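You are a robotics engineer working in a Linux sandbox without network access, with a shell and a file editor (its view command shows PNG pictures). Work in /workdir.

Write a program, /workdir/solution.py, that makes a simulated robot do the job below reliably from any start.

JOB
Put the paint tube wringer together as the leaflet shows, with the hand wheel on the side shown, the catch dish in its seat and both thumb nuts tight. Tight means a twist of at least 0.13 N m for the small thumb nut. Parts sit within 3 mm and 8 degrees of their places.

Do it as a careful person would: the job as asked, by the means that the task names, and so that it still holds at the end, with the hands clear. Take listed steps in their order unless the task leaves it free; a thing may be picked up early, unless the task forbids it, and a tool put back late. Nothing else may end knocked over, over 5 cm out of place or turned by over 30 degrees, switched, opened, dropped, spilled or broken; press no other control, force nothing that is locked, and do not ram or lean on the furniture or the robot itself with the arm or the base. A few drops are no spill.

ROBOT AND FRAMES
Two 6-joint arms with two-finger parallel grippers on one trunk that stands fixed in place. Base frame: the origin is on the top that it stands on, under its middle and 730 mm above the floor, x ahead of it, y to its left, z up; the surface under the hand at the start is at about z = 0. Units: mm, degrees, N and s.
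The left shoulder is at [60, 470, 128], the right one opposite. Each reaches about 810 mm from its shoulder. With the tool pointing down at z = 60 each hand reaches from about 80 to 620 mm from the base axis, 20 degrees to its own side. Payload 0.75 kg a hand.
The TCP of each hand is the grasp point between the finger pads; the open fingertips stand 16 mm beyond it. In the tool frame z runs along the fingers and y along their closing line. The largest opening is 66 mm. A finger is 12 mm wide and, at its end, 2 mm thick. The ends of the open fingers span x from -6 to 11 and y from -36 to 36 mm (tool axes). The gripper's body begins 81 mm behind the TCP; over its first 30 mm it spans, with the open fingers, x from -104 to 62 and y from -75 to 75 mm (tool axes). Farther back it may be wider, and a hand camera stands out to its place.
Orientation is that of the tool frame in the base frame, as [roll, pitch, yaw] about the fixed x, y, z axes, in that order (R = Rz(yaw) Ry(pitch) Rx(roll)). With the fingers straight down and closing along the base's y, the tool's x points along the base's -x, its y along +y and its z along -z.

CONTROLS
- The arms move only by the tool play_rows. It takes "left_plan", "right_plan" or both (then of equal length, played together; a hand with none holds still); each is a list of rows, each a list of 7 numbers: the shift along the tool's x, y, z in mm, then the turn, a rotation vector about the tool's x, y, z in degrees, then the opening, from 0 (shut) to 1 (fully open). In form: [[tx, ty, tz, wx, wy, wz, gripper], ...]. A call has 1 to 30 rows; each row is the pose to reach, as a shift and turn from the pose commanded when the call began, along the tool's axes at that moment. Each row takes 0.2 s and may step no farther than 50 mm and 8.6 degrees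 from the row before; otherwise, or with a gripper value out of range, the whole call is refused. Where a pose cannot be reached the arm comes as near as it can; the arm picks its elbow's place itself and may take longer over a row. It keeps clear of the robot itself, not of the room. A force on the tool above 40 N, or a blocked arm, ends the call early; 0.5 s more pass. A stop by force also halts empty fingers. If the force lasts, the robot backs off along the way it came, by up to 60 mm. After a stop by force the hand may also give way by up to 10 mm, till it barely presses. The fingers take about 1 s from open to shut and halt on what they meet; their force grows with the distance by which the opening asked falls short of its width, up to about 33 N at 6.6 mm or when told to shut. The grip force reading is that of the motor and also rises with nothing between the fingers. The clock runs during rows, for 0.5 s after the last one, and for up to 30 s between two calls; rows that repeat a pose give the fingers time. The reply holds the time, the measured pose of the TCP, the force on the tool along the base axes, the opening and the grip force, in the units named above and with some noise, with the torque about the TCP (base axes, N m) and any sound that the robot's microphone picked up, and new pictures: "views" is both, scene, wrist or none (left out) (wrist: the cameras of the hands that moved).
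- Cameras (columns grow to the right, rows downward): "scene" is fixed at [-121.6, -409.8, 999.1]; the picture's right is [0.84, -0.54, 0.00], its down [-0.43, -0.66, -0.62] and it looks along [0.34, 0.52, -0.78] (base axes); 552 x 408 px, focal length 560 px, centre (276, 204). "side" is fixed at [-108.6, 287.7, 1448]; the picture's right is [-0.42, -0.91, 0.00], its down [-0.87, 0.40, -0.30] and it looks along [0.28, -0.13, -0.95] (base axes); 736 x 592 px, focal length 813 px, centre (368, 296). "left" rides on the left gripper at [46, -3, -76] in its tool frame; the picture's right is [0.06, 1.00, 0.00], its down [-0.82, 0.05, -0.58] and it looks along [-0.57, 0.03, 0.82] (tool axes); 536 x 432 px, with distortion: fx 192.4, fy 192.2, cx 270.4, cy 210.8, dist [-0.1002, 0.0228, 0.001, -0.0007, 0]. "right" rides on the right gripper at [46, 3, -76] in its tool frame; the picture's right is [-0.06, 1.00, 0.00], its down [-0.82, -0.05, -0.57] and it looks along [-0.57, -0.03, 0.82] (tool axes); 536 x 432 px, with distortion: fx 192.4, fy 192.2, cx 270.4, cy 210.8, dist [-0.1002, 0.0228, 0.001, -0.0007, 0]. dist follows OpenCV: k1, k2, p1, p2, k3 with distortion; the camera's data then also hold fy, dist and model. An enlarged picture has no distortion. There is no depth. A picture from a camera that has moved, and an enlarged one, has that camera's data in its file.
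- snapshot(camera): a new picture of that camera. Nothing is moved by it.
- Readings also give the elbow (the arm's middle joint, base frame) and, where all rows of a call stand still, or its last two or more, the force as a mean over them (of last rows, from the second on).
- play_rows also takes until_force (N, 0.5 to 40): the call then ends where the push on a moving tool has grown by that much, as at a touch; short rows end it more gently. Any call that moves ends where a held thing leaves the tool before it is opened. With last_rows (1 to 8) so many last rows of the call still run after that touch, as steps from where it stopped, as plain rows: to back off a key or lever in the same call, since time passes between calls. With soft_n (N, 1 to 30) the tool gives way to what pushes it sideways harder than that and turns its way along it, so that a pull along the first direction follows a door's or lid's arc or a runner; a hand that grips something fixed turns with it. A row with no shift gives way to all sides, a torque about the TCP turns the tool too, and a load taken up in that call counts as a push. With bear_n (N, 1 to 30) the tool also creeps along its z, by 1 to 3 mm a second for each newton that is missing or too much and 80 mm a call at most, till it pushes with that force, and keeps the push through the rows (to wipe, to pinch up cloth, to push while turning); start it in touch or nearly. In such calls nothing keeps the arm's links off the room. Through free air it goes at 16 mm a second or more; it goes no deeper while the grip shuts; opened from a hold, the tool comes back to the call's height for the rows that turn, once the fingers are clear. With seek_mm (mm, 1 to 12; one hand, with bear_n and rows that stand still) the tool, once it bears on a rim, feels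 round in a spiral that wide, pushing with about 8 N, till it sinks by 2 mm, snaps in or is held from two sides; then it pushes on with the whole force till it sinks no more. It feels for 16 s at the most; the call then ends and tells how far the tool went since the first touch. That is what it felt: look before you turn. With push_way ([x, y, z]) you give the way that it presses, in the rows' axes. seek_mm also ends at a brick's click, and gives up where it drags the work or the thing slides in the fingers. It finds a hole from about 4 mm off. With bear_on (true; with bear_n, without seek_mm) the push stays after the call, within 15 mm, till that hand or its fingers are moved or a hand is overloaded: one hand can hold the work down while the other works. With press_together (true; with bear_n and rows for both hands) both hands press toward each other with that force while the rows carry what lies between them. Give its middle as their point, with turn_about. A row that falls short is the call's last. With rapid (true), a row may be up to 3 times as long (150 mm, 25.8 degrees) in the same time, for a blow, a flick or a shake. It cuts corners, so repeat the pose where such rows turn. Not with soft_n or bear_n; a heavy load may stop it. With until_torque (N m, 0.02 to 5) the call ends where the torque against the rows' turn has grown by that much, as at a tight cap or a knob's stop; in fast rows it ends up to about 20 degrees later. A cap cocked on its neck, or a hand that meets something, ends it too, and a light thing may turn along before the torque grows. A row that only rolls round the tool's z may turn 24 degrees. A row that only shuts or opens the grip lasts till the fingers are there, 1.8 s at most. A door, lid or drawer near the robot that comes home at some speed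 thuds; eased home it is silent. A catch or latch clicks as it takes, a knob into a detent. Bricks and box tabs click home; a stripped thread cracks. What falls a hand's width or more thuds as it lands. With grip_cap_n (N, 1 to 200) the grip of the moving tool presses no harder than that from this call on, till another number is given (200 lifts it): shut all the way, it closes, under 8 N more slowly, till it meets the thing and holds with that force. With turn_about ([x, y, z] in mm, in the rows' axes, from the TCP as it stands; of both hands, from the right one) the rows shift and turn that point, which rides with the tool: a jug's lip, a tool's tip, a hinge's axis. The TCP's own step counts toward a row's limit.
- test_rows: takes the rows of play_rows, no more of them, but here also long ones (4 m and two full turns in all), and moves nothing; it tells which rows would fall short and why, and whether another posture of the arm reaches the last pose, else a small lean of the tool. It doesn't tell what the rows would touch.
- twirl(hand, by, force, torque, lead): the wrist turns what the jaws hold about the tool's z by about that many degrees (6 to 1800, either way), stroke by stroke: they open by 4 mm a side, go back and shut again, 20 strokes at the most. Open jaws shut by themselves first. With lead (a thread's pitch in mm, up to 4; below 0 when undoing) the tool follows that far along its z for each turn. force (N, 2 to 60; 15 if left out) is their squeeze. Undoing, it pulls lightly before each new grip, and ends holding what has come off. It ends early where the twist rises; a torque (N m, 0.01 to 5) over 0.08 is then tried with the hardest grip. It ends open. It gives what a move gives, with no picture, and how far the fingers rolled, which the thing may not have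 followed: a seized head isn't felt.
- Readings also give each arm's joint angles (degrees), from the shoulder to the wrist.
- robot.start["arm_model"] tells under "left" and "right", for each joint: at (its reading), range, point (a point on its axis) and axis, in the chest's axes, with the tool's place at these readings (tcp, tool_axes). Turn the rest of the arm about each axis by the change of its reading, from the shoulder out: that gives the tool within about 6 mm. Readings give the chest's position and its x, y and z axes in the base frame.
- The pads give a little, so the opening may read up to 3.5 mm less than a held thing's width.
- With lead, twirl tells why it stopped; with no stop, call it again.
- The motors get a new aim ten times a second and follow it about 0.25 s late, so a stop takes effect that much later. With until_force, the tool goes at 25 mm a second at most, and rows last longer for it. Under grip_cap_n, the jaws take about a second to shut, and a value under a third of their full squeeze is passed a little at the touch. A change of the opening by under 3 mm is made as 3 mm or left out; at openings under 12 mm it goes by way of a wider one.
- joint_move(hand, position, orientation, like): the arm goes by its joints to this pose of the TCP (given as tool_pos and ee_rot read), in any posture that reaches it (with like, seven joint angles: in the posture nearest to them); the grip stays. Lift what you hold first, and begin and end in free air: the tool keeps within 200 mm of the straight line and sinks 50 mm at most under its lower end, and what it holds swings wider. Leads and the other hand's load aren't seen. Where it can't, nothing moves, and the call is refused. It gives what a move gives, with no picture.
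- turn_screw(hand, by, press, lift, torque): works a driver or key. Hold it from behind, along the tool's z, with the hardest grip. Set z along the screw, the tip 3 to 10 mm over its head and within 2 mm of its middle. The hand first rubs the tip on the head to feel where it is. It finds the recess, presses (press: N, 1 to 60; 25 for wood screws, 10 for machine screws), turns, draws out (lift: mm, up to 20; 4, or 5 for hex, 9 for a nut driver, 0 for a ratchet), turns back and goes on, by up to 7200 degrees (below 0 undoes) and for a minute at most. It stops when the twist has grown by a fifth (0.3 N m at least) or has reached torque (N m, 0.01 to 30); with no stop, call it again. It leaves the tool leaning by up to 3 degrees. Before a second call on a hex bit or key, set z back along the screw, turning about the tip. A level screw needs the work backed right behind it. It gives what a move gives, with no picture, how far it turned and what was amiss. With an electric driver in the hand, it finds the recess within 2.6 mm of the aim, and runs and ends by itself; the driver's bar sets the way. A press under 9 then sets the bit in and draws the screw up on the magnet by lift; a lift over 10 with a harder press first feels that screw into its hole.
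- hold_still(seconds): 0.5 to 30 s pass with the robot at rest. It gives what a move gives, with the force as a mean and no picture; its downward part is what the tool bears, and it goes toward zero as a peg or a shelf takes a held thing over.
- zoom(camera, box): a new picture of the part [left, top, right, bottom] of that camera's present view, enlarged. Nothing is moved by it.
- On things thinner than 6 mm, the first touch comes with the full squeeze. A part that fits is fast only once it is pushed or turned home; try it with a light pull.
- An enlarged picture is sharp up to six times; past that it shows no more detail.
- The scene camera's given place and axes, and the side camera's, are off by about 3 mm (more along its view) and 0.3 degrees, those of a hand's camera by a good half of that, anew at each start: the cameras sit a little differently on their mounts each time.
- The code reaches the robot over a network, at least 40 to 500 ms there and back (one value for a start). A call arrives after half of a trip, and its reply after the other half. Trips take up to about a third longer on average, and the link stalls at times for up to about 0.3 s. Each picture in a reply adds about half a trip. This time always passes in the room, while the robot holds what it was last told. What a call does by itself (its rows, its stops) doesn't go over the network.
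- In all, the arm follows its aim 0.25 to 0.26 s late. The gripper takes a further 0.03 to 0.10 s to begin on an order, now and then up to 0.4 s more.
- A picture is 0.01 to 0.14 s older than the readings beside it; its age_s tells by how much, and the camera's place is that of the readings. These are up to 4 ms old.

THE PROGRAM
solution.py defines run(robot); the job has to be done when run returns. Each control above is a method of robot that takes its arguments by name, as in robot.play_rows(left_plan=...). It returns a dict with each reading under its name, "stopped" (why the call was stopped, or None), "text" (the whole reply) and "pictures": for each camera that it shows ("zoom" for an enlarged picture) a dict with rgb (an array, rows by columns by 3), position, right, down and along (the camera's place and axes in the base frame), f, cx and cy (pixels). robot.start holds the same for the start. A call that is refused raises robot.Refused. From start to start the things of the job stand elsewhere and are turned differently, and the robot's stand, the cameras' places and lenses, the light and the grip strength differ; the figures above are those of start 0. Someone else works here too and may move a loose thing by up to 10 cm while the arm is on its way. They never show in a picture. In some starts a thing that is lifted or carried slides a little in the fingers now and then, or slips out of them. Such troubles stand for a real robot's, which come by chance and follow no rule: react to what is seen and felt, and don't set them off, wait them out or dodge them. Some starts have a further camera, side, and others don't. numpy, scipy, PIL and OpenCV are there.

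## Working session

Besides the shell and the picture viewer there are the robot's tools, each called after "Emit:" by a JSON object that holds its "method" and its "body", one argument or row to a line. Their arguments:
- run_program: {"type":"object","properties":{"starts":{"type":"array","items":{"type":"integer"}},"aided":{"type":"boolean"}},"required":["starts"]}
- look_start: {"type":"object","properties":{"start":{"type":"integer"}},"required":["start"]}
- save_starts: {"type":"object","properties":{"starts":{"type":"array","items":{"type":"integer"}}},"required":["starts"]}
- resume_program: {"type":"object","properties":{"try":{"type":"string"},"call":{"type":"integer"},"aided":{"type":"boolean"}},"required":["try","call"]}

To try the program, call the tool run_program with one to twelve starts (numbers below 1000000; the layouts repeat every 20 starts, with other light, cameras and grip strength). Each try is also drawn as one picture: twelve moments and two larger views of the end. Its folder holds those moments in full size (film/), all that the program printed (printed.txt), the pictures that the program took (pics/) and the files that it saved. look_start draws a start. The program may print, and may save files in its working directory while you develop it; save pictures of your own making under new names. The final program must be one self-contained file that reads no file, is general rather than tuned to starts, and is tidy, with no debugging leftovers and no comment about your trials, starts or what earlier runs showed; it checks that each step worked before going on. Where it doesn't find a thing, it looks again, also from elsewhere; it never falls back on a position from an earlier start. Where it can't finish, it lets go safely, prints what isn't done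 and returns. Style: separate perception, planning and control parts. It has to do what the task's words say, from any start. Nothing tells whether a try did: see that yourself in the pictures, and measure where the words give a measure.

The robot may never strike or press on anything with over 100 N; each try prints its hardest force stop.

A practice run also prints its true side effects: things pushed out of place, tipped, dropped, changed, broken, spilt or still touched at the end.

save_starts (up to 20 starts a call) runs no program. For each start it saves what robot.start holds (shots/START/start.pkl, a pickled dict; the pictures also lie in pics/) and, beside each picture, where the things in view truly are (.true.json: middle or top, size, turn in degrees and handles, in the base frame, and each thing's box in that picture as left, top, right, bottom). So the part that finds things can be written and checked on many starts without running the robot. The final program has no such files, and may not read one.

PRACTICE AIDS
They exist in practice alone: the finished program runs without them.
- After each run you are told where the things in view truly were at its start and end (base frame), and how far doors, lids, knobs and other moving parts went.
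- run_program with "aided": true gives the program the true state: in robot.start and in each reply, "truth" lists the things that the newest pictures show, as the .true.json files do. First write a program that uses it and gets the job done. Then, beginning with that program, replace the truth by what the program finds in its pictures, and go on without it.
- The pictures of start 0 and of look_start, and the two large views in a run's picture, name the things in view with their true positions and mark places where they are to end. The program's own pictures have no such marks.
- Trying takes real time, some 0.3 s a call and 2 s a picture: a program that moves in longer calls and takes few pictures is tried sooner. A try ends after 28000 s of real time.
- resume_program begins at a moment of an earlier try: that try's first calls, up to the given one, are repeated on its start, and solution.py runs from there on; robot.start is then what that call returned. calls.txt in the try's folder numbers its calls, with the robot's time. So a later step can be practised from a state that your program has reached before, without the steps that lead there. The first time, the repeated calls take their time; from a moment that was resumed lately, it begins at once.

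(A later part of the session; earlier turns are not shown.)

```bash
cd /workdir && cat src/30_view.py src/40_eyes.py src/45_find.py
```

```text
# ======================================================================================
# Perception: pictures, and fitting a model's edges to them
# ======================================================================================

class View:
    """A picture without distortion, the pose of its camera and what stands in its way."""

    def __init__(self, picture):
        self.rgb = np.ascontiguousarray(picture["rgb"], dtype=np.uint8)
        self.f = float(picture["f"])
        self.centre = np.array([picture["cx"], picture["cy"]], float) - 0.5
        axes = np.column_stack([picture["right"], picture["down"], picture["along"]])
        self.pose = pose(Rotation.from_matrix(axes).as_matrix(), picture["position"])
        self.size = np.array(self.rgb.shape[1::-1])
        self.screens = []      # (shape, pose) of bodies that may hide others
        self.mask = None       # pixels that show the robot itself
        self.tone = cv2.GaussianBlur(np.sqrt(self.rgb.astype(np.float32) + 8) * 16, (0, 0), 0.8)
        self.memo = {}

    @property
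    def eye(self):
        return self.pose[:3, 3]

    def local(self, points):
        return (np.asarray(points, float) - self.eye) @ self.pose[:3, :3]

    def project(self, points):
        local = self.local(points)
        return self.centre + self.f * local[..., :2] / np.maximum(local[..., 2:], 1.0)

    def scale(self, point):
        """Pixels per mm at a point."""
        return self.f / max(self.local(point)[2], 1.0)

    def ray(self, pixels):
        xy = (np.asarray(pixels, float) - self.centre) / self.f
        return np.concatenate([xy, np.ones_like(xy[..., :1])], axis=-1) @ self.pose[:3, :3].T

    def on_level(self, pixels, z):
        """Where the rays of these pixels meet the height z."""
        rays = self.ray(pixels)
        return self.eye + rays * (z - self.eye[2]) / np.minimum(rays[..., 2:], -1e-3)

    def shows(self, points, margin=3):
        """Which points fall on the picture and are not hidden."""
        pixels = self.project(points)
        good = np.all((pixels > margin) & (pixels < self.size - 1 - margin), axis=-1) & (self.local(points)[:, 2] > 15)
        if self.mask is not None:
            column, row = np.round(pixels[good]).astype(int).T
            good[good] = ~self.mask[row, column]
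        for shape, where in self.screens:
            back = inverse(where)
            good[good] = ~shape.hides(carry(back, points[good]), carry(back, self.eye))
        return good

    def normals(self, points, tangents):
        """Picture directions across the edges, and how much of each edge's length is seen."""
        local, along = self.local(points), tangents @ self.pose[:3, :3]
        run = along[..., :2] - local[..., :2] / local[..., 2:] * along[..., 2:]
        return unit(run[..., ::-1] * [1, -1]), np.linalg.norm(run, axis=-1)

    def model_edges(self, shape, where):
        """Points and tangents of a shape's edges as far as this view shows them."""
        rows = shape.seen_edges(carry(inverse(where), self.eye))
        points, tangents = carry(where, rows[:, :3]), rows[:, 3:6] @ where[:3, :3].T
        good = self.shows(points + 0.3 * rows[:, 6:] @ where[:3, :3].T)
        good[good] = self.normals(points[good], tangents[good])[1] > 0.3
        return points[good], tangents[good]

    def edges_across(self, pixels, normals, reach, count=5):
        """Offsets and weights of the clearest picture edges along each normal."""
        steps = np.arange(-reach - 2, reach + 3)
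        along = normals[:, ::-1] * [1, -1]
        grid = (pixels[:, None, None] + steps[None, None, :, None] * normals[:, None, None]
                + np.array([-2.5, 0, 2.5])[None, :, None, None] * along[:, None, None])
        grid = grid.reshape(len(pixels), -1, 2).astype(np.float32)
        strips = cv2.remap(self.tone, grid, None, cv2.INTER_LINEAR, borderMode=cv2.BORDER_REPLICATE)
        strips = strips.reshape(len(pixels), 3, -1, 3)
        profile = strips.mean(1)
        slope = np.linalg.norm(profile[:, 2:] - profile[:, :-2], axis=2) / 2
        askew = np.linalg.norm(strips[:, 2, 2:-2] - strips[:, 0, 2:-2], axis=2) / 5
        before, here, after = slope[:, :-2], slope[:, 1:-1], slope[:, 2:]
        peaks = np.where((here >= before) & (here > after) & (here > 1.6 * askew), here, 0)
        best = np.argsort(-peaks, axis=1)[:, :count]
        before, here, after, peaks = (np.take_along_axis(a, best, 1) for a in (before, here, after, peaks))
        fine = np.clip(0.5 * (before - after) / np.minimum(before - 2 * here + after, -1e-6), -0.5, 0.5)
        clear = np.maximum(peaks - 1.5, 0)
        return best - reach + fine, clear / (clear + 3.0)


class Fit:
    """A fitted pose, the share of its edges that the pictures confirm, and how well they fix it."""

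    def __init__(self, where, support=0.0, count=0, information=None):
        self.pose = where
        self.support = support
        self.count = count
        self.information = np.eye(6) * 1e-6 if information is None else information

    def doubt(self, point):
        """Standard deviation of the place of a point that rides with the body."""
        lever = np.hstack([np.eye(3), np.cross(np.eye(3), point - self.pose[:3, 3]).T])
        return float(np.sqrt(np.trace(lever @ np.linalg.inv(self.information) @ lever.T)))


class EdgeMatch:
    """The edge samples of a shape in one view, each with the picture edges that may belong to it."""

    def __init__(self, view, shape, where, reach):
        points, tangents = view.model_edges(shape, where)
        self.view, self.reach, self.count = view, reach, len(points)
        self.points = carry(inverse(where), points)
        self.pixels = view.project(points)
        self.normals = view.normals(points, tangents)[0]
        if self.count:
            self.offsets, self.weights = view.edges_across(self.pixels, self.normals, reach)

    def misses(self, where):
        moved = np.sum((self.view.project(carry(where, self.points)) - self.pixels) * self.normals, axis=1)
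        return self.offsets - moved[:, None]

    def equations(self, where, blur):
        """Rows, right sides and weights for a twist that brings the samples onto the edges."""
        misses = self.misses(where)
        likely = self.weights * np.exp(-0.5 * (misses / blur) ** 2)
        total = likely.sum(1)
        points = carry(where, self.points)
        local = self.view.local(points)
        pull = np.column_stack([self.normals, -np.sum(self.normals * local[:, :2], axis=1) / local[:, 2]])
        pull = (pull * self.view.f / local[:, 2:]) @ self.view.pose[:3, :3].T
        rows = np.hstack([pull, np.cross(points - where[:3, 3], pull)])
        return rows, (likely * misses).sum(1) / (total + 1e-9), total / (total + 0.15)

    def confirmed(self, where):
        slack = max(1.2, 0.22 * self.view.scale(where[:3, 3]))
        return (np.minimum(2.5 * self.weights, 1) * np.exp(-0.5 * (self.misses(where) / slack) ** 2)).max(1)


def fit_shape(shape, start, views, sigma, reach_mm=3.0, prior=None):
    """Moves a shape from a start pose till its edges lie on those of the pictures."""
    prior = start if prior is None else prior
    stiffness = np.diag(1 / sigma ** 2) if np.ndim(sigma) == 1 else np.linalg.inv(sigma)
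    where, matches, information = start, [], stiffness
    for share in (1.0, 0.5, 0.25, 0.0):
        reaches = [int(np.clip(share * reach_mm * v.scale(carry(where, shape.middle)), 4, 45)) for v in views]
        matches = [EdgeMatch(view, shape, where, reach) for view, reach in zip(views, reaches)]
        matches = [m for m in matches if m.count >= 6]
        if not matches:
            return Fit(start)
        for narrowing in (0.5, 0.4, 0.3, 0.25, 0.25):
            information, push = stiffness.copy(), stiffness @ twist_between(where, prior)
            for match in matches:
                blur = narrowing * match.reach
                rows, misses, weights = match.equations(where, blur)
                weights = weights / (1.5 + 0.5 * blur) ** 2
                information += rows.T @ (rows * weights[:, None])
                push += rows.T @ (weights * misses)
            where = nudged(where, np.linalg.solve(information, push))
    confirmed = np.concatenate([m.confirmed(where) for m in matches])
    return Fit(where, float(confirmed.mean()), len(confirmed), information)


def edge_field(view, shrink):
    """For eight edge directions, how near each pixel of the shrunk picture is to such an edge."""
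    if ("edges", shrink) not in view.memo:
        small = cv2.resize(view.tone, None, fx=1 / shrink, fy=1 / shrink, interpolation=cv2.INTER_AREA)
        gx, gy = (cv2.Sobel(small, cv2.CV_32F, dx, 1 - dx, scale=1 / 8) for dx in (1, 0))
        xx, yy, xy = (gx * gx).sum(2), (gy * gy).sum(2), (gx * gy).sum(2)
        slope = np.sqrt(xx + yy)
        clear = np.maximum(slope - 0.8 * cv2.GaussianBlur(slope, (0, 0), 2.0) - 1.0, 0)
        strength, way = clear / (clear + 2.5), 0.5 * np.arctan2(2 * xy, xx - yy)
        layers = [strength * np.cos(way - k * np.pi / 8).astype(np.float32) ** 12 for k in range(8)]
        view.memo["edges", shrink] = np.stack([cv2.GaussianBlur(layer, (0, 0), 0.8) for layer in layers])
    return view.memo["edges", shrink]


def edge_layers(view, points, tangents):
    normals = view.normals(points, tangents)[0]
    return np.round(np.arctan2(normals[:, 1], normals[:, 0]) * 8 / np.pi).astype(int) % 8


def edge_scores(view, points, tangents, reach, shrink):
    """How well model edges meet the picture's, for each shift of up to reach shrunk pixels."""
    keep = np.linspace(0, len(points) - 1, min(len(points), 140)).astype(int)
    points, tangents = points[keep], tangents[keep]
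    field = edge_field(view, shrink)
    cells = np.round((view.project(points) + 0.5) / shrink - 0.5).astype(int)
    scores = np.zeros((2 * reach + 1, 2 * reach + 1), np.float32)
    for layer, (column, row) in zip(edge_layers(view, points, tangents), cells):
        top, left = max(reach - row, 0), max(reach - column, 0)
        patch = field[layer, row - reach + top:max(row + reach + 1, 0), column - reach + left:max(column + reach + 1, 0)]
        scores[top:top + patch.shape[0], left:left + patch.shape[1]] += patch
    return scores / len(points)


def slide_edges(shape, start, view, reach_mm, grain_mm=1.0):
    """The best shift of a shape across the line of sight: its score and the shifted pose."""
    points, tangents = view.model_edges(shape, start)
    if len(points) < 8:
        return 0.0, start
    scale = view.scale(points.mean(0))
    shrink = int(np.clip(round(grain_mm * scale), 1, 8))
    reach = int(np.ceil(reach_mm * scale / shrink))
    scores = edge_scores(view, points, tangents, reach, shrink)
    row, column = np.unravel_index(scores.argmax(), scores.shape)
    move = view.pose[:3, :2] @ (np.array([column, row]) - reach) * shrink / scale
    return float(scores.max()), shifted(start, move)


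class Camera:
    """Takes enlarged pictures of places, with the camera's pose as well as it is known."""

    def __init__(self, robot, name, arm=None):
        self.robot, self.name, self.arm = robot, name, arm
        self.lens = robot.start["pictures"][name]
        self.size = np.array(self.lens["rgb"].shape[1::-1])
        self.fixed_pose = View(self.lens).pose

    @property
    def pose(self):
        return self.fixed_pose if self.arm is None else self.arm.camera

    def pixels(self, points):
        """Where points fall on the plain picture, with its distortion."""
        local = carry(inverse(self.pose), points)
        xy = np.clip(local[:, :2] / np.maximum(local[:, 2:], 1.0), -1.8, 1.8)
        k1, k2 = self.lens["dist"][:2] if "dist" in self.lens else (0, 0)
        squared = (xy ** 2).sum(1, keepdims=True)
        return (self.lens["cx"], self.lens["cy"]) + self.lens["f"] * xy * (1 + k1 * squared + k2 * squared ** 2)

    def look(self, points, margin_mm, screens=()):
        """An enlarged picture that holds these points with a margin around them."""
        cloud = (np.asarray(points, float).reshape(-1, 1, 3) + margin_mm * np.vstack([np.eye(3), -np.eye(3)]) @ self.pose[:3, :3].T)
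        pixels = np.clip(self.pixels(cloud.reshape(-1, 3)), 0, self.size)
        half = self.size / 2 * np.clip((np.ptp(pixels, axis=0) / self.size).max(), 1 / 6, 1)
        middle = np.clip((pixels.min(0) + pixels.max(0)) / 2, half, self.size - half)
        box = [int(round(x)) for x in (*(middle - half), *(middle + half))]
        view = View(self.robot.zoom(camera=self.name, box=box)["pictures"]["zoom"])
        view.pose = self.pose
        view.screens = list(screens)
        if self.arm is not None:
            view.screens.append((finger_screens(self.arm.opening), self.arm.tool))
        return view


def locate(shape, guess, view, sigma, reach_mm, turns=(0,), axis=Z, grain_mm=0.7):
    """The best fit of a shape near a guess, which may be off by reach_mm and by these turns."""
    middle = carry(guess, shape.middle)
    slides = [slide_edges(shape, turned(guess, turn(axis, angle), middle), view, reach_mm, grain_mm) for angle in turns]
    starts = [where for _, where in sorted(slides, key=lambda slide: -slide[0])[:3]] + [guess]
    fits = [fit_shape(shape, start, [view], sigma, 3.5 * grain_mm, guess) for start in starts]
    best = max(fits, key=lambda fit: fit.support)
    return fit_shape(shape, best.pose, [view], sigma, 1.5 * grain_mm, guess)


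# ======================================================================================
# Perception: finding things
# ======================================================================================

def seen_squarely(views, plane, half, scale=1.0):
    """Joins views from one eye into a picture of a rectangle, as if taken square to its plane.

    The plane's pose has its origin in the rectangle's middle and its z pointing away from the eye.
    """
    eye = carry(inverse(plane), views[0].eye)
    half = np.round(np.asarray(half) * scale).astype(int)
    columns, rows = np.meshgrid(np.arange(-half[0], half[0]), np.arange(-half[1], half[1]))
    points = carry(plane, np.stack([columns, rows, 0 * rows], axis=-1) / scale)
    rgb, missing = None, np.ones(rows.shape, bool)
    for view in views:
        pixels = view.project(points)
        inside = np.all((pixels > 1) & (pixels < view.size - 2), axis=-1)
        smooth = cv2.GaussianBlur(view.rgb, (0, 0), max(0.35 * view.scale(plane[:3, 3]) / scale, 0.1))
        warped = cv2.remap(smooth, pixels.astype(np.float32), None, cv2.INTER_CUBIC, borderMode=cv2.BORDER_REPLICATE)
        rgb = warped if rgb is None else np.where(inside[..., None], warped, rgb)
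        missing &= ~inside
    cx, cy = half + eye[:2] * scale + 0.5
    joined = View({"rgb": rgb, "f": -eye[2] * scale, "cx": cx, "cy": cy, "position": views[0].eye,
                   "right": plane[:3, 0], "down": plane[:3, 1], "along": plane[:3, 2]})
    joined.mask = ndimage.binary_dilation(missing, iterations=3)
    joined.screens = list(views[0].screens)
    return joined


def from_above(views, middle, half, scale=1.0):
    return seen_squarely(views, pose(turn(X, 180), middle), half, scale)


def silhouette(view, shape, where, paint=None):
    """The pixels that a body covers, or its solids of one colour."""
    covered = np.zeros(view.rgb.shape[:2], np.uint8)
    for corners, own in zip(shape.corners, shape.paints):
        corners = carry(where, corners)
        if paint in (None, own) and view.local(corners)[:, 2].max() > 1:
            outline = cv2.convexHull(np.clip(view.project(corners), -3e5, 3e5).round().astype(np.int32))
            cv2.fillConvexPoly(covered, outline, 1)
    return covered > 0


def tint(view, colour):
    """For each pixel, how far the red (0) or green (1) channel stands above both others."""
    if ("tint", colour) not in view.memo:
        logs = np.log(cv2.GaussianBlur(view.rgb.astype(np.float32), (0, 0), 0.8) + 10)
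        view.memo["tint", colour] = logs[..., colour] - np.delete(logs, colour, axis=2).max(2)
    return view.memo["tint", colour]


def forget_known_edges(view, shrink, outlined):
    """Wipes the view's screens, and the edges of the outlined bodies, from its edge field."""
    field = edge_field(view, shrink)
    covered = np.any([view.mask] + [silhouette(view, *screen) for screen in view.screens], axis=0)
    covered = ndimage.binary_dilation(covered, iterations=2).astype(np.float32)
    field[:, cv2.resize(covered, field.shape[:0:-1], interpolation=cv2.INTER_AREA) > 0.2] = 0.08
    for shape, where in outlined:
        points, tangents = view.model_edges(shape, where)
        for layer, cell in zip(edge_layers(view, points, tangents), view.project(points) / shrink):
            for near in (-1, 0, 1):
                cv2.circle(field[(layer + near) % 8], cell.round().astype(int), 2 + 2 // shrink, 0.08, -1)


def spot(kinds, view, level, outlined, cell=130):
    """Likely places of parts in a view from above, the best first: (score, kind, pose).

    level(points) gives the height of the ground.
    """
    for shrink in (1, 2):
        forget_known_edges(view, shrink, outlined)
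    counts = np.ceil(view.size / cell).astype(int)
    found = []
    for pixel in (grid(range(counts[0]), range(counts[1])) + 0.5) * view.size / counts:
        middle = view.on_level(pixel, BOARD_TOP + 10)
        for kind in kinds:
            shrink = 1 if kind.shape.radius < 40 else 2
            reach = int((view.size / counts).max() / 2 / shrink) + 2
            starts = [kind.centred(rot, middle) for rot in kind.attitudes(2.4 * shrink)]
            scores = []
            for start in starts:
                rows = kind.shape.seen_edges(carry(inverse(start), view.eye))
                scores.append(edge_scores(view, carry(start, rows[:, :3]), rows[:, 3:6] @ start[:3, :3].T, reach, shrink))
            best = np.max(scores, axis=0)
            for row, column in np.argwhere((best == ndimage.maximum_filter(best, 25)) & (best > 0.15)):
                start = starts[np.argmax([score[row, column] for score in scores])]
                there = pixel + (np.array([column, row]) - reach) * shrink
                height = level(view.on_level(there, middle[2])) + kind.height(start[:3, :3])
                found.append((float(best[row, column]), kind, kind.centred(start[:3, :3], view.on_level(there, height))))
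    kept = []
    for score, kind, where in sorted(found, key=lambda entry: -entry[0]):
        if not any(kind is other and length(kind.middle(where) - kind.middle(there)) < kind.shape.radius / 2 + 8
                   for _, other, there in kept):
            kept.append((score, kind, where))
    return kept


def merit(kind, fit, view):
    """The evidence for a fit: the length of its confirmed edges less that of the others."""
    evidence = (fit.support - 0.5) * fit.count * kind.shape.spacing
    if "red" in kind.shape.paints:
        wheel = silhouette(view, kind.shape, fit.pose, "red")
        evidence += 300 * (np.sum(tint(view, 0)[wheel] > 0.5) / max(wheel.sum(), 1) - 0.5)
    return evidence


def leads(kinds, views, middle, half, level, outlined):
    """Where parts of these kinds seem to lie in an area, the clearest first: (kind, point)."""
    sharp = from_above(views, middle, half, 1.6)
    fits = [(kind, fit_shape(kind.shape, where, [sharp], spread((10, 10, 6), (4, 4, 10)), 4))
            for _, kind, where in spot(kinds, from_above(views, middle, half), level, outlined)[:80]]
    rated = sorted(((merit(kind, fit, sharp), kind, fit) for kind, fit in fits), key=lambda entry: -entry[0])
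    return [(kind, kind.middle(fit.pose)) for evidence, kind, fit in rated if evidence > 5]


def recognise(kinds, view, point, levels, reach_mm, tilted=False):
    """Which of these kinds lies near a point, on ground of one of these heights: (kind, fit)."""
    results = []
    for kind in kinds:
        grain = float(np.clip(kind.shape.radius / 30, 0.6, 1.6))
        sigma = spread((15, 15, 8), (10, 10, 15)) if kind.shape.radius > 40 or tilted else spread((15, 15, 3), (3, 3, 15))
        rests = kind.rests
        if tilted:
            rests = [turn(axis, angle) @ rest for rest in rests for axis in (X, Y) for angle in (-28, 28)]
        for rest, level in itertools.product(rests, levels):
            height = level + kind.height(rest)
            middle = view.on_level(view.project(point), height)
            slides = [slide_edges(kind.shape, kind.centred(rot, middle), view, reach_mm, grain)
                      for rot in kind.attitudes(3 * grain, [rest])]
            for _, start in sorted(slides, key=lambda slide: -slide[0])[:5]:
                start = kind.centred(start[:3, :3], view.on_level(view.project(kind.middle(start)), height))
                results.append((kind, fit_shape(kind.shape, start, [view], sigma, 3 * grain), sigma, start))
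    results.sort(key=lambda result: -merit(*result[:2], view))
    finals = [(kind, fit_shape(kind.shape, fit.pose, [view], sigma, 1.5, start)) for kind, fit, sigma, start in results[:4]]
    return max(finals, key=lambda result: merit(*result, view))


def green_places(view, count=3):
    """The greenest places on the table within the arms' reach."""
    top = from_above([view], np.array([330, 0, 35.0]), (220, 520), 0.4)
    excess = np.clip(tint(top, 1) - np.percentile(tint(top, 1), 90), 0, 0.1) * ~top.mask
    green = cv2.GaussianBlur(excess.astype(np.float32), (0, 0), 14)
    peaks = np.argwhere((green == ndimage.maximum_filter(green, 50)) & (green > 0.01))
    return [top.on_level(peak[::-1], 35) for peak in sorted(peaks, key=lambda peak: -green[tuple(peak)])[:count]]


def standing(where, z):
    """The nearest pose that stands level at this height."""
    return pose(turn(Z, heading(where[:3, 0])), flat(where[:3, 3]) + z * Z)


def find_frame(view, point):
    """Fits the frame, turned any way, near a point."""
    guess = pose(None, flat(point - FRAME.middle) + BOARD_TOP * Z)
    return locate(FRAME, guess, view, spread((60, 60, 0.3), (0.5, 0.5, 300)), 60, range(-180, 180, 4), grain_mm=1.5)


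def find_leaflet(view, guess):
    fits = [locate(LEAFLET, shifted(guess, ahead * X), view, spread((60, 120, 3), (1, 1, 8)), 130, range(-6, 7, 2), grain_mm=3)
            for ahead in (-20, 0, 20)]
    best = max(fits, key=lambda fit: fit.support)
    return locate(LEAFLET, standing(best.pose, 0), view, spread((60, 60, 3), (1, 1, 8)), 20, (-1, 0, 1), grain_mm=2)


def wheel_side(view, leaflet):
    """Votes of the drawings for a hand wheel on the right (+) or left (-), seen from the dish."""
    axes = np.column_stack([-Y, -SHEET_UP, np.cross(Y, SHEET_UP)])
    sheet = seen_squarely([view], leaflet @ pose(axes, 145 * SHEET_UP), (200, 135))
    shown = ~np.any([sheet.mask] + [silhouette(sheet, *screen) for screen in sheet.screens], axis=0)
    if shown.mean() < 0.3:
        return 0
    redness = np.log((sheet.rgb[..., 0] + 10.0) / (sheet.rgb[..., 1] + 10.0))
    redness = cv2.GaussianBlur(redness - np.median(redness[shown]), (0, 0), 1.2) * shown
    wheels, count = ndimage.label(redness > 0.42)
    votes = 0
    for row, column in np.round(ndimage.center_of_mass(wheels > 0, wheels, range(1, count + 1))).astype(int):
        band = np.maximum(-redness[max(row - 10, 0):row + 35] - 0.05, 0)
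        left, right = band[:, max(column - 45, 0):column].sum(), band[:, column:column + 45].sum()
        votes += int(left > 3 * right + 20) - int(right > 3 * left + 20)
    return votes
```

```bash
cd /workdir && cat src/50_kin.py src/55_arm.py
```

```text
# ======================================================================================
# Control
# ======================================================================================

class Setback(Exception):
    """A step did not work this time; it may be tried again."""


class Kinematics:
    """A six-joint arm with a ball wrist: waist, shoulder, elbow, forearm roll, wrist bend, tool roll."""

    LEAST = np.radians([-95, -27, 10, -110, 18, -170])     # the elbow stays off the walls behind the arms
    MOST = np.radians([95, 79, 160, 110, 122, 170])

    def __init__(self, model, chest):
        points = np.array(model["point"], float)
        self.shoulder = points[1] + np.round(chest)
        self.links = np.linalg.norm([points[3] - points[1], points[5] - points[3], model["tcp"] - points[5]], axis=1)

    def chain(self, q, stretch=0.0):
        """The joints' points and axes, and the tool's pose."""
        upper, fore, hand = self.links + stretch
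        rot, at, points, axes = np.eye(3), self.shoulder, [], []
        for angle, axis, link in zip(q, (Z, Y, Y, Z, Y, Z), (0, upper, fore, 0, hand, 0)):
            points.append(at)
            axes.append(rot @ axis)
            rot = rot @ exp_rot(axis * angle)
            at = at + link * rot[:, 2]
        return np.array(points), np.array(axes), pose(rot, at)

    def tool(self, q):
        return self.chain(q)[2]

    def jacobian(self, q):
        points, axes, tool = self.chain(q)
        return np.hstack([np.cross(axes, tool[:3, 3] - points), axes]).T

    def levers(self, q):
        """For each joint, the lever with which the hand's weight turns it forward."""
        points, axes, tool = self.chain(q)
        return np.sum(np.cross(0.4 * tool[:3, 3] + 0.6 * points[4] - points, -Z) * axes, axis=1)

    def _wrist(self, tools):
        return tools[..., :3, 3] - self.links[2] * tools[..., :3, 2] - self.shoulder

    def spare_reach(self, tools):
        return self.links[0] + self.links[1] - np.linalg.norm(self._wrist(tools), axis=-1)

    def joints(self, tools):
        """Joint angles, with the elbow up, for one tool pose or an array of them."""
        upper, fore, _ = self.links
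        out = self._wrist(tools).reshape(-1, 3)
        waist = np.arctan2(out[:, 1], out[:, 0])
        elbow = np.arccos(np.clip(((out ** 2).sum(1) - upper ** 2 - fore ** 2) / (2 * upper * fore), -1, 1))
        shoulder = (np.arctan2(np.hypot(out[:, 0], out[:, 1]), out[:, 2])
                    - np.arctan2(fore * np.sin(elbow), upper + fore * np.cos(elbow)))
        forearm = Rotation.from_euler("ZY", np.column_stack([waist, shoulder + elbow])).as_matrix()
        rest = forearm.transpose(0, 2, 1) @ tools.reshape(-1, 4, 4)[:, :3, :3]
        q = np.column_stack([waist, shoulder, elbow, np.arctan2(rest[:, 1, 2], rest[:, 0, 2]),
                             np.arccos(np.clip(rest[:, 2, 2], -1, 1)), np.arctan2(rest[:, 2, 1], -rest[:, 2, 0])])
        return q.reshape(tools.shape[:-2] + (6,))

    def reaches(self, tools, margin=0.0):
        """Whether the joints stay this many degrees inside their limits."""
        q, margin = self.joints(tools), np.radians(margin)
        return np.all((q >= self.LEAST + margin) & (q <= self.MOST - margin), axis=-1)


class Calibration:
    """Where a hand and its camera truly are, given what the motors read.

    The errors are the joints' zeros, the bending of four joints under the hand's weight, the
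    place of the shoulder, the lengths of the links and the camera's mount. They are fitted to
    pictures of the wringer's frame.
    """

    DOUBT = np.r_[np.radians([2.5] * 6), np.radians([0.5 / 300, 0.5 / 300, 0.8 / 80, 0.5 / 80]), 10.0, 10.0, 5.0,
                  1.0, 1.0, 0.3, spread(0.35, 0.25)]

    def __init__(self, kinematics, mount):
        self.kinematics = kinematics
        self.first_mount = mount
        self.errors = np.zeros(len(self.DOUBT))
        self.sightings = []

    @property
    def offset(self):
        """The error of the shoulder's place."""
        return self.errors[10:13]

    def tool(self, q, errors=None):
        errors = self.errors if errors is None else errors
        bent = q + errors[:6]
        bent[1:5] += errors[6:10] * self.kinematics.levers(q)[1:5]
        return shifted(self.kinematics.chain(bent, errors[13:16])[2], errors[10:13])

    def mount(self, errors=None):
        """The camera's pose in the tool's frame."""
        errors = self.errors if errors is None else errors
        return shifted(turned(self.first_mount, exp_rot(errors[19:]), FINGERTIP * Z), errors[16:19])

    def joints(self, tool):
        """The readings at which the tool truly has this pose."""
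        wanted = self.kinematics.joints(shifted(tool, -self.offset))
        q = wanted - self.errors[:6]
        for _ in range(2):
            q = q + wanted - self.kinematics.joints(shifted(self.tool(q), -self.offset))
        return q

    def add(self, q, camera, fit, frame):
        """Takes in a fit of the frame that was made with the camera assumed at this pose."""
        seen_from = frame @ inverse(fit.pose) @ camera
        lever = np.eye(6)
        lever[:3, 3:] = np.cross(np.eye(3), camera[:3, 3] - fit.pose[:3, 3]).T
        variance = 4 * lever @ np.linalg.inv(fit.information) @ lever.T + np.diag(spread(0.35, 0.1) ** 2)
        self.sightings.append((q, seen_from, np.linalg.inv(np.linalg.cholesky(variance))))
        self.errors = least_squares(self._misses, self.errors / self.DOUBT, loss="soft_l1", f_scale=2.5).x * self.DOUBT

    def _misses(self, scaled):
        errors = scaled * self.DOUBT
        return np.concatenate([scaled] + [weight @ twist_between(self.tool(q, errors) @ self.mount(errors), seen_from)
                                          for q, seen_from, weight in self.sightings])


class Arm:
    """Moves one hand to true poses, making up for the sag and the friction of its soft joints."""

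    WIDEST = 66.0
    SAG = np.radians([0, -0.0025, -0.002, -0.006, -0.006, 0])      # per mm of the weight's lever
    STICK = np.radians([0.27, 0.0, 0.36, 0.1, 0.08, 0.32])         # lead at which a joint breaks loose
    STICK_LOADED = np.radians([0, 0.0016, 0, 0, 0, 0])
    STILL = np.radians([0.06, 0.08, 0.1, 0.1, 0.1, 0.2])           # smaller steps are not worth a lead

    def __init__(self, robot, side):
        self.robot, self.side = robot, side
        self.kinematics = Kinematics(robot.start["arm_model"][side], robot.start["chest position"])
        self.droop = np.zeros(6)      # learnt additions to the sag and to the lead
        self.drag = np.zeros(6)
        self.grip = 1.0
        self._note(robot.start)
        self.command = self.reading   # the pose last commanded
        self.adrift = True            # whether that pose is known only roughly
        mount = inverse(self.reading) @ View(robot.start["pictures"][side]).pose
        self.calibration = Calibration(self.kinematics, mount)

    @property
    def tool(self):
        return self.calibration.tool(self.q)

    @property
    def camera(self):
        return self.tool @ self.calibration.mount()

    def reaches(self, tools, margin=4.0):
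        return self.kinematics.reaches(pose(None, -self.calibration.offset) @ tools, margin)

    def posture(self, tools):
        """The joints' true angles in degrees."""
        return np.degrees(self.kinematics.joints(pose(None, -self.calibration.offset) @ tools))

    def _note(self, reply):
        rot = Rotation.from_euler("xyz", reply[self.side + "_ee_rot"], degrees=True).as_matrix()
        self.reading = pose(rot, reply[self.side + "_tool_pos"])
        self.q = self.kinematics.joints(self.reading)
        self.opening = float(reply[self.side + "_opening"])
        self.twist = -float(np.dot(reply[self.side + "_wrist_torque"], rot[:, 2]))

    def _aim(self, q, way=0.0):
        """The pose to command so that the joints come to q, moving the given way."""
        levers = self.kinematics.levers(q)
        lead = np.maximum(self.STICK + self.STICK_LOADED * np.abs(levers) + self.drag, 0)
        return self.kinematics.tool(q + self.SAG * levers + self.droop + way * lead)

    def _call(self, control, command, **arguments):
        """Makes a call that leaves this pose commanded, unless it is refused or stopped."""
        try:
            reply = control(**arguments)
        except self.robot.Refused as refusal:
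            raise Setback(f"the {self.side} arm refused a move: {refusal}") from None
        self._note(reply)
        self.command = command
        if reply["stopped"]:
            self.command, self.adrift = self.reading, True
            raise Setback(f"the {self.side} arm stopped: {reply['stopped']}")

    def _play(self, aims):
        """Commands these poses in turn, in as few calls as the limits of a row allow."""
        steps = []
        for before, aim in zip([self.command] + aims, aims):
            mm, degrees = gap(before, aim)
            count = int(max(mm / 40, degrees / 8.3)) + 1
            steps += [nudged(before, twist_between(before, aim) * (i + 1) / count) for i in range(count)]
        while steps:
            rows = []
            for step in steps[:30]:
                move = twist_between(pose(), inverse(self.command) @ step)
                if length(move[3:]) > 2.9:
                    break
                rows.append([float(x) for x in (*move[:3], *np.degrees(move[3:]), self.grip)])
            self._call(self.robot.play_rows, steps[len(rows) - 1], **{self.side + "_plan": rows})
            steps = steps[len(rows):]

    def _drive(self, joint_path, free):
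        """Runs through joint angles. In free air it then eases off and learns from what it missed by."""
        way, aims = np.zeros(6), []
        for before, q in zip([self.q] + joint_path, joint_path):
            way = np.clip(way + (q - before) / self.STILL, -1, 1)
            aims.append(self._aim(q, way))
        self._play(aims + ([aims[-1]] * 2 + [self._aim(joint_path[-1])] if free else []))
        if free:
            short = np.clip(joint_path[-1] - self.q, -0.01, 0.01) * np.abs(way)
            self.droop = np.clip(self.droop + 0.5 * short, -0.03, 0.03)
            self.drag = np.clip(self.drag + 0.15 * short * way, -0.004, 0.006)

    def swing_to(self, tool):
        """Goes by the joints through free air, which also sets the command anew."""
        aim = self._aim(self.calibration.joints(tool))
        angles = Rotation.from_matrix(aim[:3, :3]).as_euler("xyz", degrees=True)
        self._call(self.robot.joint_move, aim, hand=self.side, position=aim[:3, 3].tolist(), orientation=angles.tolist())
        self.adrift = False

    def follow(self, tools, pace=25.0, free=True):
        """Goes along a path of tool poses, by at most pace mm a row, with a gentle start and end."""
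        tools = [self.tool] + list(tools)
        joints = np.array([self.q] + [self.calibration.joints(tool) for tool in tools[1:]])
        efforts = np.array([gap(a, b) for a, b in zip(tools, tools[1:])]) / (pace, 7.5)
        done = np.r_[0, np.cumsum(efforts.max(1) + 1e-6)]
        count = int(np.ceil(done[-1] + min(2 * done[-1], 3)))
        speeds = np.minimum(np.minimum(np.arange(count), np.arange(count)[::-1]) + 1, 4)
        marks = done[-1] * np.cumsum(speeds) / speeds.sum()
        self._drive(list(np.column_stack([np.interp(marks, done, angles) for angles in joints.T])), free)

    def glide(self, tool, pace=10.0, free=True):
        """Goes straight to a tool pose."""
        start = self.tool
        move = twist_between(start, tool)
        count = int(length(move[:3]) / 6) + 1
        self.follow([nudged(start, move * (i + 1) / count) for i in range(count)], pace, free)

    def settle(self, tool, mm=0.5, degrees=0.9, tries=10):
        """Brings the fingertips over their place to within mm; returns what they still miss by."""
        for attempt in range(tries + 1):
            here = self.tool
            miss = np.r_[carry(tool, FINGERTIP * Z) - carry(here, FINGERTIP * Z), twist_between(here, tool)[3:]]
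            near = abs(miss[2]) < 2 * mm and np.degrees(length(miss[3:])) < degrees
            if attempt == tries or (near and length(miss[:2]) < mm * (1 + attempt / tries)):
                return length(miss[:2])
            if near and length(miss[:2]) < 1.5:
                self._flick(miss)
            else:
                self._drive([self.calibration.joints(tool)], free=True)

    def _flick(self, miss):
        """Takes up a small sideways miss with the wrist, whose joints stick the least."""
        effect = self.kinematics.jacobian(self.q)[[0, 1, 5], 3:] * [[1.08], [1.08], [100]]
        wanted = miss[[0, 1, 5]] * [1, 1, 100]
        step = np.r_[0, 0, 0, np.linalg.solve(effect.T @ effect + 400 * np.eye(3), effect.T @ wanted)]
        q, way = self.q + step, np.clip(step / self.STILL, -1, 1)
        # Very small changes of the command are ignored, so the shoulder's play is run through first.
        self._play([self._aim(q, way - 0.7 * np.eye(6)[1]), self._aim(q, way)])
        self.droop[3:] += 0.5 * (q - self.q)[3:] * np.abs(way[3:])

    def open_to(self, mm):
        self.grip = float(np.clip(mm / self.WIDEST, 0, 1))
        self._play([self.command])

    def shut(self):
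        self.grip = 0.0
        self._play([self.command] * 2)

    def roll(self, degrees):
        """Rolls the tool about its z; returns the torque that then stands against a forward roll."""
        count = int(abs(degrees) / 23.8) + 1
        rows = [[0, 0, 0, 0, 0, float(degrees * (i + 1) / count), self.grip] for i in range(count)]
        self._call(self.robot.play_rows, self.command @ pose(turn(Z, degrees)), **{self.side + "_plan": rows + rows[-1:]})
        return self.twist

    def roll_to(self, degrees):
        return self.roll(degrees - np.degrees(self.q[5]))
```

```bash
cd /workdir && cat src/60_plan.py
```

```text
# ======================================================================================
# Planning
# ======================================================================================

class Terrain:
    """The height of whatever stands on each square millimetre of the table."""

    CORNER, SIZE = np.array([-150, -750]), np.array([1000, 1500])

    def __init__(self, bodies):
        self.height = np.zeros(self.SIZE, np.float32)
        self.widened = {0: self.height}
        for shape, where in bodies:
            for corners, planes in zip(shape.corners, shape.planes):
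                self._stamp(carry(where, corners), planes @ inverse(where))

    def _stamp(self, corners, planes):
        low, high = self._cells(corners.min(0)), self._cells(corners.max(0)) + 1
        xs, ys = np.ogrid[low[0]:high[0], low[1]:high[1]]
        top, bottom = np.full(high - low, corners[:, 2].max()), np.full(high - low, corners[:, 2].min())
        for a, b, c, d in planes:
            level = -(a * (xs + self.CORNER[0]) + b * (ys + self.CORNER[1]) + d) / (c if abs(c) > 1e-6 else 1e-6)
            top, bottom = (np.minimum(top, level), bottom) if c >= -1e-6 else (top, np.maximum(bottom, level))
        patch = self.height[low[0]:high[0], low[1]:high[1]]
        patch[:] = np.maximum(patch, np.where(top >= bottom, top, 0))

    def _cells(self, points):
        return np.clip(np.round(points[..., :2]).astype(int) - self.CORNER, 0, self.SIZE - 1)

    def under(self, points, within=0):
        """The greatest height within so many mm of each point."""
        if within not in self.widened:
            disc = cv2.getStructuringElement(cv2.MORPH_ELLIPSE if within < 30 else cv2.MORPH_RECT, (2 * within + 1,) * 2)
            self.widened[within] = cv2.dilate(self.height, disc)
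        cells = self._cells(np.asarray(points))
        return self.widened[within][cells[..., 0], cells[..., 1]]

    def levels(self, point, radius):
        """The few heights on which a thing of this radius may lie at a point."""
        heights = self.under([point] + [point + turn(Z, a) @ (radius / 2 * X) for a in range(0, 360, 30)])
        return np.sort(heights)[np.r_[True, np.diff(np.sort(heights)) > 5]][:4]

    def headroom(self, poses, points, within):
        """For each pose, how far the lowest of these points stays above the terrain."""
        placed = points @ poses[:, :3, :3].transpose(0, 2, 1) + poses[:, None, :3, 3]
        return (placed[..., 2] - self.under(placed, within)).min(1)

    def hand_room(self, tools, opening, berths=(1, 3, 8)):
        """The same for a hand, with a berth each for its fingertips, its fingers and its body."""
        return np.min([self.headroom(tools, points, within) - above for points, within, above
                       in zip(hand_points(round(opening)), berths, (1, 3, 8))], axis=0)


class Move:
    """One carry of a part: the arm, the grasp, and the part's poses before and after."""

    def __init__(self, cost, arm, grasp, opening, start, end):
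        self.cost, self.arm, self.grasp, self.opening = cost, arm, grasp, opening
        self.start, self.end = start, end
        self.final = True

    @property
    def tool(self):
        return self.start @ self.grasp.tool


def way_out(tool):
    """The most upward direction in which open fingers leave what lies between them."""
    return unit(Z - tool[2, 1] * tool[:3, 1])


class Planner:
    """Chooses arm and grasp for a part, and a stop on the way where one carry will not do."""

    STANDOFF = 35.0      # height from which the hand looks at a part
    RELEASE = 7.0        # by so much the fingers open to let go

    def __init__(self, arms, terrain, kind):
        self.arms, self.terrain, self.kind = arms, terrain, kind
        self.widths = np.array([grasp.width for grasp in kind.grasps])

    def _ratings(self, arm, where, rise, gapes):
        """For each grasp its least cost at this pose, with the twin pose and the gape that give it."""
        twins = where @ self.kind.twins
        tools = (twins[:, None] @ self.kind.tools[None]).reshape(-1, 4, 4)
        widths = np.tile(self.widths, len(twins))
        tilt = np.degrees(np.arccos(np.clip(-tools[:, 2, 2], -1, 1)))
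        cost, gape = np.full(len(tools), np.inf), np.zeros(len(tools))
        for width in np.unique(widths):
            some = np.flatnonzero((tilt < 57) & (widths == width))
            if len(some):
                some = some[arm.reaches(tools[some]) & arm.reaches(pose(None, rise * Z) @ tools[some])]
            if not len(some):
                continue
            angles = np.abs(arm.posture(tools[some]))
            strain = (0.3 * tilt[some] + 0.01 * tilt[some] ** 2 + 2.0 * np.maximum(42 - angles[:, 2], 0)
                      + 0.03 * angles[:, 5] + np.maximum(angles[:, 5] - 150, 0) + np.maximum(35 - angles[:, 4], 0))
            for rank, extra in enumerate(gapes):
                opening = min(width + extra, arm.WIDEST)
                tight = self.terrain.hand_room(tools[some], opening, (4, 7, 16)) < 0
                price = np.where(self.terrain.hand_room(tools[some], opening) < 0, np.inf, strain + 15 * tight + 8 * rank)
                gape[some] = np.where(price < cost[some], opening, gape[some])
                cost[some] = np.minimum(price, cost[some])
        cost, gape = cost.reshape(len(twins), -1), gape.reshape(len(twins), -1)
        best = cost.argmin(0)
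        return cost.min(0), twins[best], gape[best, np.arange(len(best))]

    def _taking(self, arm, where):
        return self._ratings(arm, where, self.STANDOFF, (16, 8))

    def _leaving(self, arm, where, rise):
        return self._ratings(arm, where, rise, (self.RELEASE,))

    def _best(self, takings, leavings):
        moves = []
        for arm in self.arms:
            (taking, starts, gapes), (leaving, ends, _) = takings[arm], leavings[arm]
            costs = taking + leaving + [grasp.cost for grasp in self.kind.grasps]
            i = costs.argmin()
            moves.append(Move(costs[i], arm, self.kind.grasps[i], gapes[i], starts[i], ends[i]))
        return min(moves, key=lambda move: move.cost)

    def _stops(self, start, goal):
        """Resting poses on free level ground: between the arms, and near where the part is."""
        room = int(self.kind.shape.radius) + 8
        spots = grid(np.arange(110, 460, 10.0), np.arange(-450, 460, 10.0), [0.0])
        spots[:, 2] = self.terrain.under(spots)
        rim = [self.terrain.under(spots + turn(Z, a) @ (room * X)) for a in range(0, 360, 45)]
        level = (np.min(rim, axis=0) > spots[:, 2] - 1) & (spots[:, 2] < BOARD_TOP + 1)
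        level &= self.terrain.under(spots, room) < spots[:, 2] + 1
        cramped = 60.0 * (self.terrain.under(spots, room + 20) > spots[:, 2] + 1) + 40.0 * (spots[:, 2] < 1)
        farther = np.max([np.linalg.norm((spots - arm.kinematics.shoulder)[:, :2], axis=1) for arm in self.arms], axis=0)
        detour = np.linalg.norm(spots - (goal[:3, 3] + start[:3, 3]) / 2, axis=1)
        for price in (farther, detour):
            spot = spots[np.where(level, price + cramped, np.inf).argmin()]
            for rank, rest in enumerate(self.kind.rests):
                round_ = self.kind.axis is not None and abs((rest @ self.kind.axis)[2]) > 0.9
                lowest = (self.kind.shape.hull @ rest[2]).min()
                for yaw in [0] if round_ else range(0, 360, 45):
                    yield rank, pose(turn(Z, yaw) @ rest, spot - lowest * Z)

    def next_move(self, start, goal, rise):
        """The next carry towards the goal, which is entered from rise mm above."""
        takings = {arm: self._taking(arm, self.kind.levelled(start)) for arm in self.arms}
        leavings = {arm: self._leaving(arm, goal, rise) for arm in self.arms}
        best = self._best(takings, leavings)
        if best.cost < 75:
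            return best
        for rank, stop in sorted(self._stops(start, goal), key=lambda entry: entry[0]):
            if rank and best.cost < 500:
                break
            first = self._best(takings, {arm: self._leaving(arm, stop, self.STANDOFF) for arm in self.arms})
            if first.cost + 50 < best.cost:
                second = self._best({arm: self._taking(arm, stop) for arm in self.arms}, leavings)
                first.cost += 50 + min(second.cost, 500 + 5 * angle_between(stop[:3, 2], Z))
                first.final = False
                best = min(best, first, key=lambda move: move.cost)
        if not np.isfinite(best.cost):
            raise Setback(f"no grasp reaches the {self.kind.name}")
        return best


def route(arm, end, terrain, load=None, headroom=25.0):
    """Tool poses from where the hand is to an end pose, just high enough to clear the terrain."""
    start = arm.tool
    rolls = np.radians([arm.posture(start)[5], arm.posture(end)[5]])
    lean = log_rot(swing(start[:3, 2], end[:3, 2]))
    count = int(max(length(end[:3, 3] - start[:3, 3]) / 8, abs(np.diff(rolls)[0]) / 0.08, length(lean) / 0.05)) + 2
    shares = np.linspace(0, 1, count)
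    outward = unit(flat((start[:3, 3] + end[:3, 3]) / 2 - arm.kinematics.shoulder))
    points = np.vstack(hand_points(round(arm.opening)) + (() if load is None else (load,)))
    margin = 0.0 if arm.reaches(start, 0.0) and arm.reaches(end, 0.0) else -6.0
    choices = []
    for bulge, room in itertools.product((0, -50, 50, -110, 110), (headroom, 8.0)):
        tools = np.array([pose(exp_rot(lean * s) @ start[:3, :3], (1 - s) * start[:3, 3] + s * end[:3, 3]
                               + bulge * np.sin(np.pi * s) * outward) for s in shares])
        spins = np.interp(shares, (0, 1), rolls) - np.radians(arm.posture(tools)[:, 5])
        tools = np.array([tool @ pose(exp_rot(spin * Z)) for tool, spin in zip(tools, spins)])
        free = terrain.headroom(tools, points, 8)
        away = [np.linalg.norm((tools - tools[i])[:, :3] @ (-100, 0, -80, 1), axis=1)
                + np.linalg.norm((tools - tools[i])[:, :3, 3], axis=1) for i in (0, -1)]
        wanted = np.min([np.full(count, room), max(free[0], 0) + 0.3 * away[0], max(free[-1], 0) + 0.3 * away[1]], axis=0)
        lift = ndimage.maximum_filter1d(np.maximum(wanted - free, 0), 9)
        heights = tools[:, 2, 3] + lift
        tools[:, 2, 3] = np.minimum(np.maximum.accumulate(heights), np.maximum.accumulate(heights[::-1])[::-1])
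        if arm.reaches(tools, margin).all():
            choices.append((lift.max() + 0.5 * abs(bulge) - 10 * room, list(tools) + [end]))
    if not choices:
        raise Setback(f"the {arm.side} arm has no free way")
    return min(choices, key=lambda choice: choice[0])[1]


def within_reach(arm, tool):
    """The tool pose, leaning outward about its fingertips as far as the arm's length asks for."""
    hinge = np.cross(flat(tool[:3, 3] - arm.kinematics.shoulder), Z)
    for _ in range(40):
        if arm.posture(tool)[2] > 16:
            break
        tool = turned(tool, turn(hinge, 0.5), carry(tool, FINGERTIP * Z))
    return tool


def upright(arm, point, roll):
    """The tool pointing down at a point, with the wrist rolled to this angle."""
    tool = within_reach(arm, pose(turn(Y, 180), point))
    return tool @ pose(turn(Z, roll - arm.posture(tool)[5]))


def raised(arm, mm):
    return within_reach(arm, shifted(arm.tool, mm * way_out(arm.tool)))


def lookout(arm, target, eye, roll, terrain):
    """The tool pose that shows a target clear of the fingers, from as near to the eye as may be."""
    detours = grid(np.arange(-270, 271, 30.0), np.arange(-360, 361, 30.0), np.arange(-120, 61, 30.0))
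    ways = unit(target - eye - detours)
    across = unit(Y - ways[:, 1:2] * ways)
    tools = np.tile(pose(), (len(ways), 1, 1))
    tools[:, :3, :3] = np.stack([np.cross(across, ways), across, ways], axis=2) @ turn(Y, 9)
    for _ in range(3):
        tools[:, :3, 3] = eye + detours - tools[:, :3, :3] @ arm.calibration.first_mount[:3, 3]
        spins = np.radians(roll - arm.posture(tools)[:, 5:])
        tools[:, :3, :3] = Rotation.from_rotvec(ways * spins).as_matrix() @ tools[:, :3, :3]
    cost = np.linalg.norm(detours, axis=1) + 3 * np.maximum(30 - arm.posture(tools)[:, 2], 0)
    cost[~arm.reaches(tools, 7)] = np.inf
    for i in np.argsort(cost)[:np.isfinite(cost).sum()]:
        if terrain.hand_room(tools[i:i + 1], arm.WIDEST, (8, 8, 8))[0] > 25:
            return cost[i], tools[i]
    return np.inf, None


class Part:
    def __init__(self, kind):
        self.kind = kind
        self.pose = None         # where it lies loose, if that is known
        self.place = None        # its pose in the frame once it is built in
        self.last_seen = None

    def lose(self, near=None):
        if near is not None or self.pose is not None:
            self.last_seen = self.kind.middle(self.pose) if near is None else near
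        self.pose = None


class Step:
    """A step of the leaflet: a part's pose in the frame, and how far above that its way in begins."""

    def __init__(self, kind, place, entry, proud=0.0):
        self.kind, self.place, self.entry = kind, place, entry
        self.proud = proud       # how far above its place the part stops when it is put on
        self.part = None
        self.done = False


def leaflet_steps(wheel_on_right):
    return ([Step(WHEEL_ROLLER, pose(turn(Z, 0 if wheel_on_right else 180), 24 * Z), 48),
             Step(PLAIN_ROLLER, pose(None, 44.2 * Z), 27.8)]
            + [Step(BLOCK, pose(None, (0, y, 48.2)), 19.8) for _, y in STUDS[::-1]]
            + [Step(BRIDGE, pose(None, POST_TOP * Z), STUD_TOP - POST_TOP + 1)]
            + [Step(NUT, pose(None, (x, y, BRIDGE_TOP)), STUD_TOP - BRIDGE_TOP + 1, 7.5) for x, y in STUDS[::-1]]
            + [Step(DISH, pose(None, SEAT - 4.3 * Z), 4.3)])


class World:
    """What is known of the things on the table."""

    def __init__(self, frame):
        self.frame = self.board = frame
        self.stand = pose()
        self.leaflets = [standing(frame @ pose(None, (140, y, 0)), 0) for y in (0, -90, 90)]      # till it is seen
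        self.parts = [Part(step.kind) for step in leaflet_steps(True)]

    def missing(self):
        return [part for part in self.parts if part.pose is None and part.place is None]

    def fixtures(self):
        return [(RESTS, self.board), (STAND, self.stand)] + [(LEAFLET, where) for where in self.leaflets]

    def built(self, frame=None, without=None):
        frame = self.frame if frame is None else frame
        return [(p.kind.shape, frame @ p.place) for p in self.parts if p.place is not None and p is not without]

    def loose(self, without=None):
        return [(p.kind.shape, p.pose) for p in self.parts if p.pose is not None and p is not without]

    def bodies(self, without=None):
        return self.fixtures() + [(FRAME, self.frame)] + self.built(without=without) + self.loose(without)

    def terrain(self, without=None):
        return Terrain([(BOARD, self.board)] + self.bodies(without))

    def grounded(self, kind, where):
        """The pose set down on the board or the table, if it nearly lies on it."""
        above = Terrain([(BOARD, self.board)]).headroom(where[None], kind.shape.filling, 0)[0]
        return shifted(where, -above * Z) if abs(above) < 5 else where
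```

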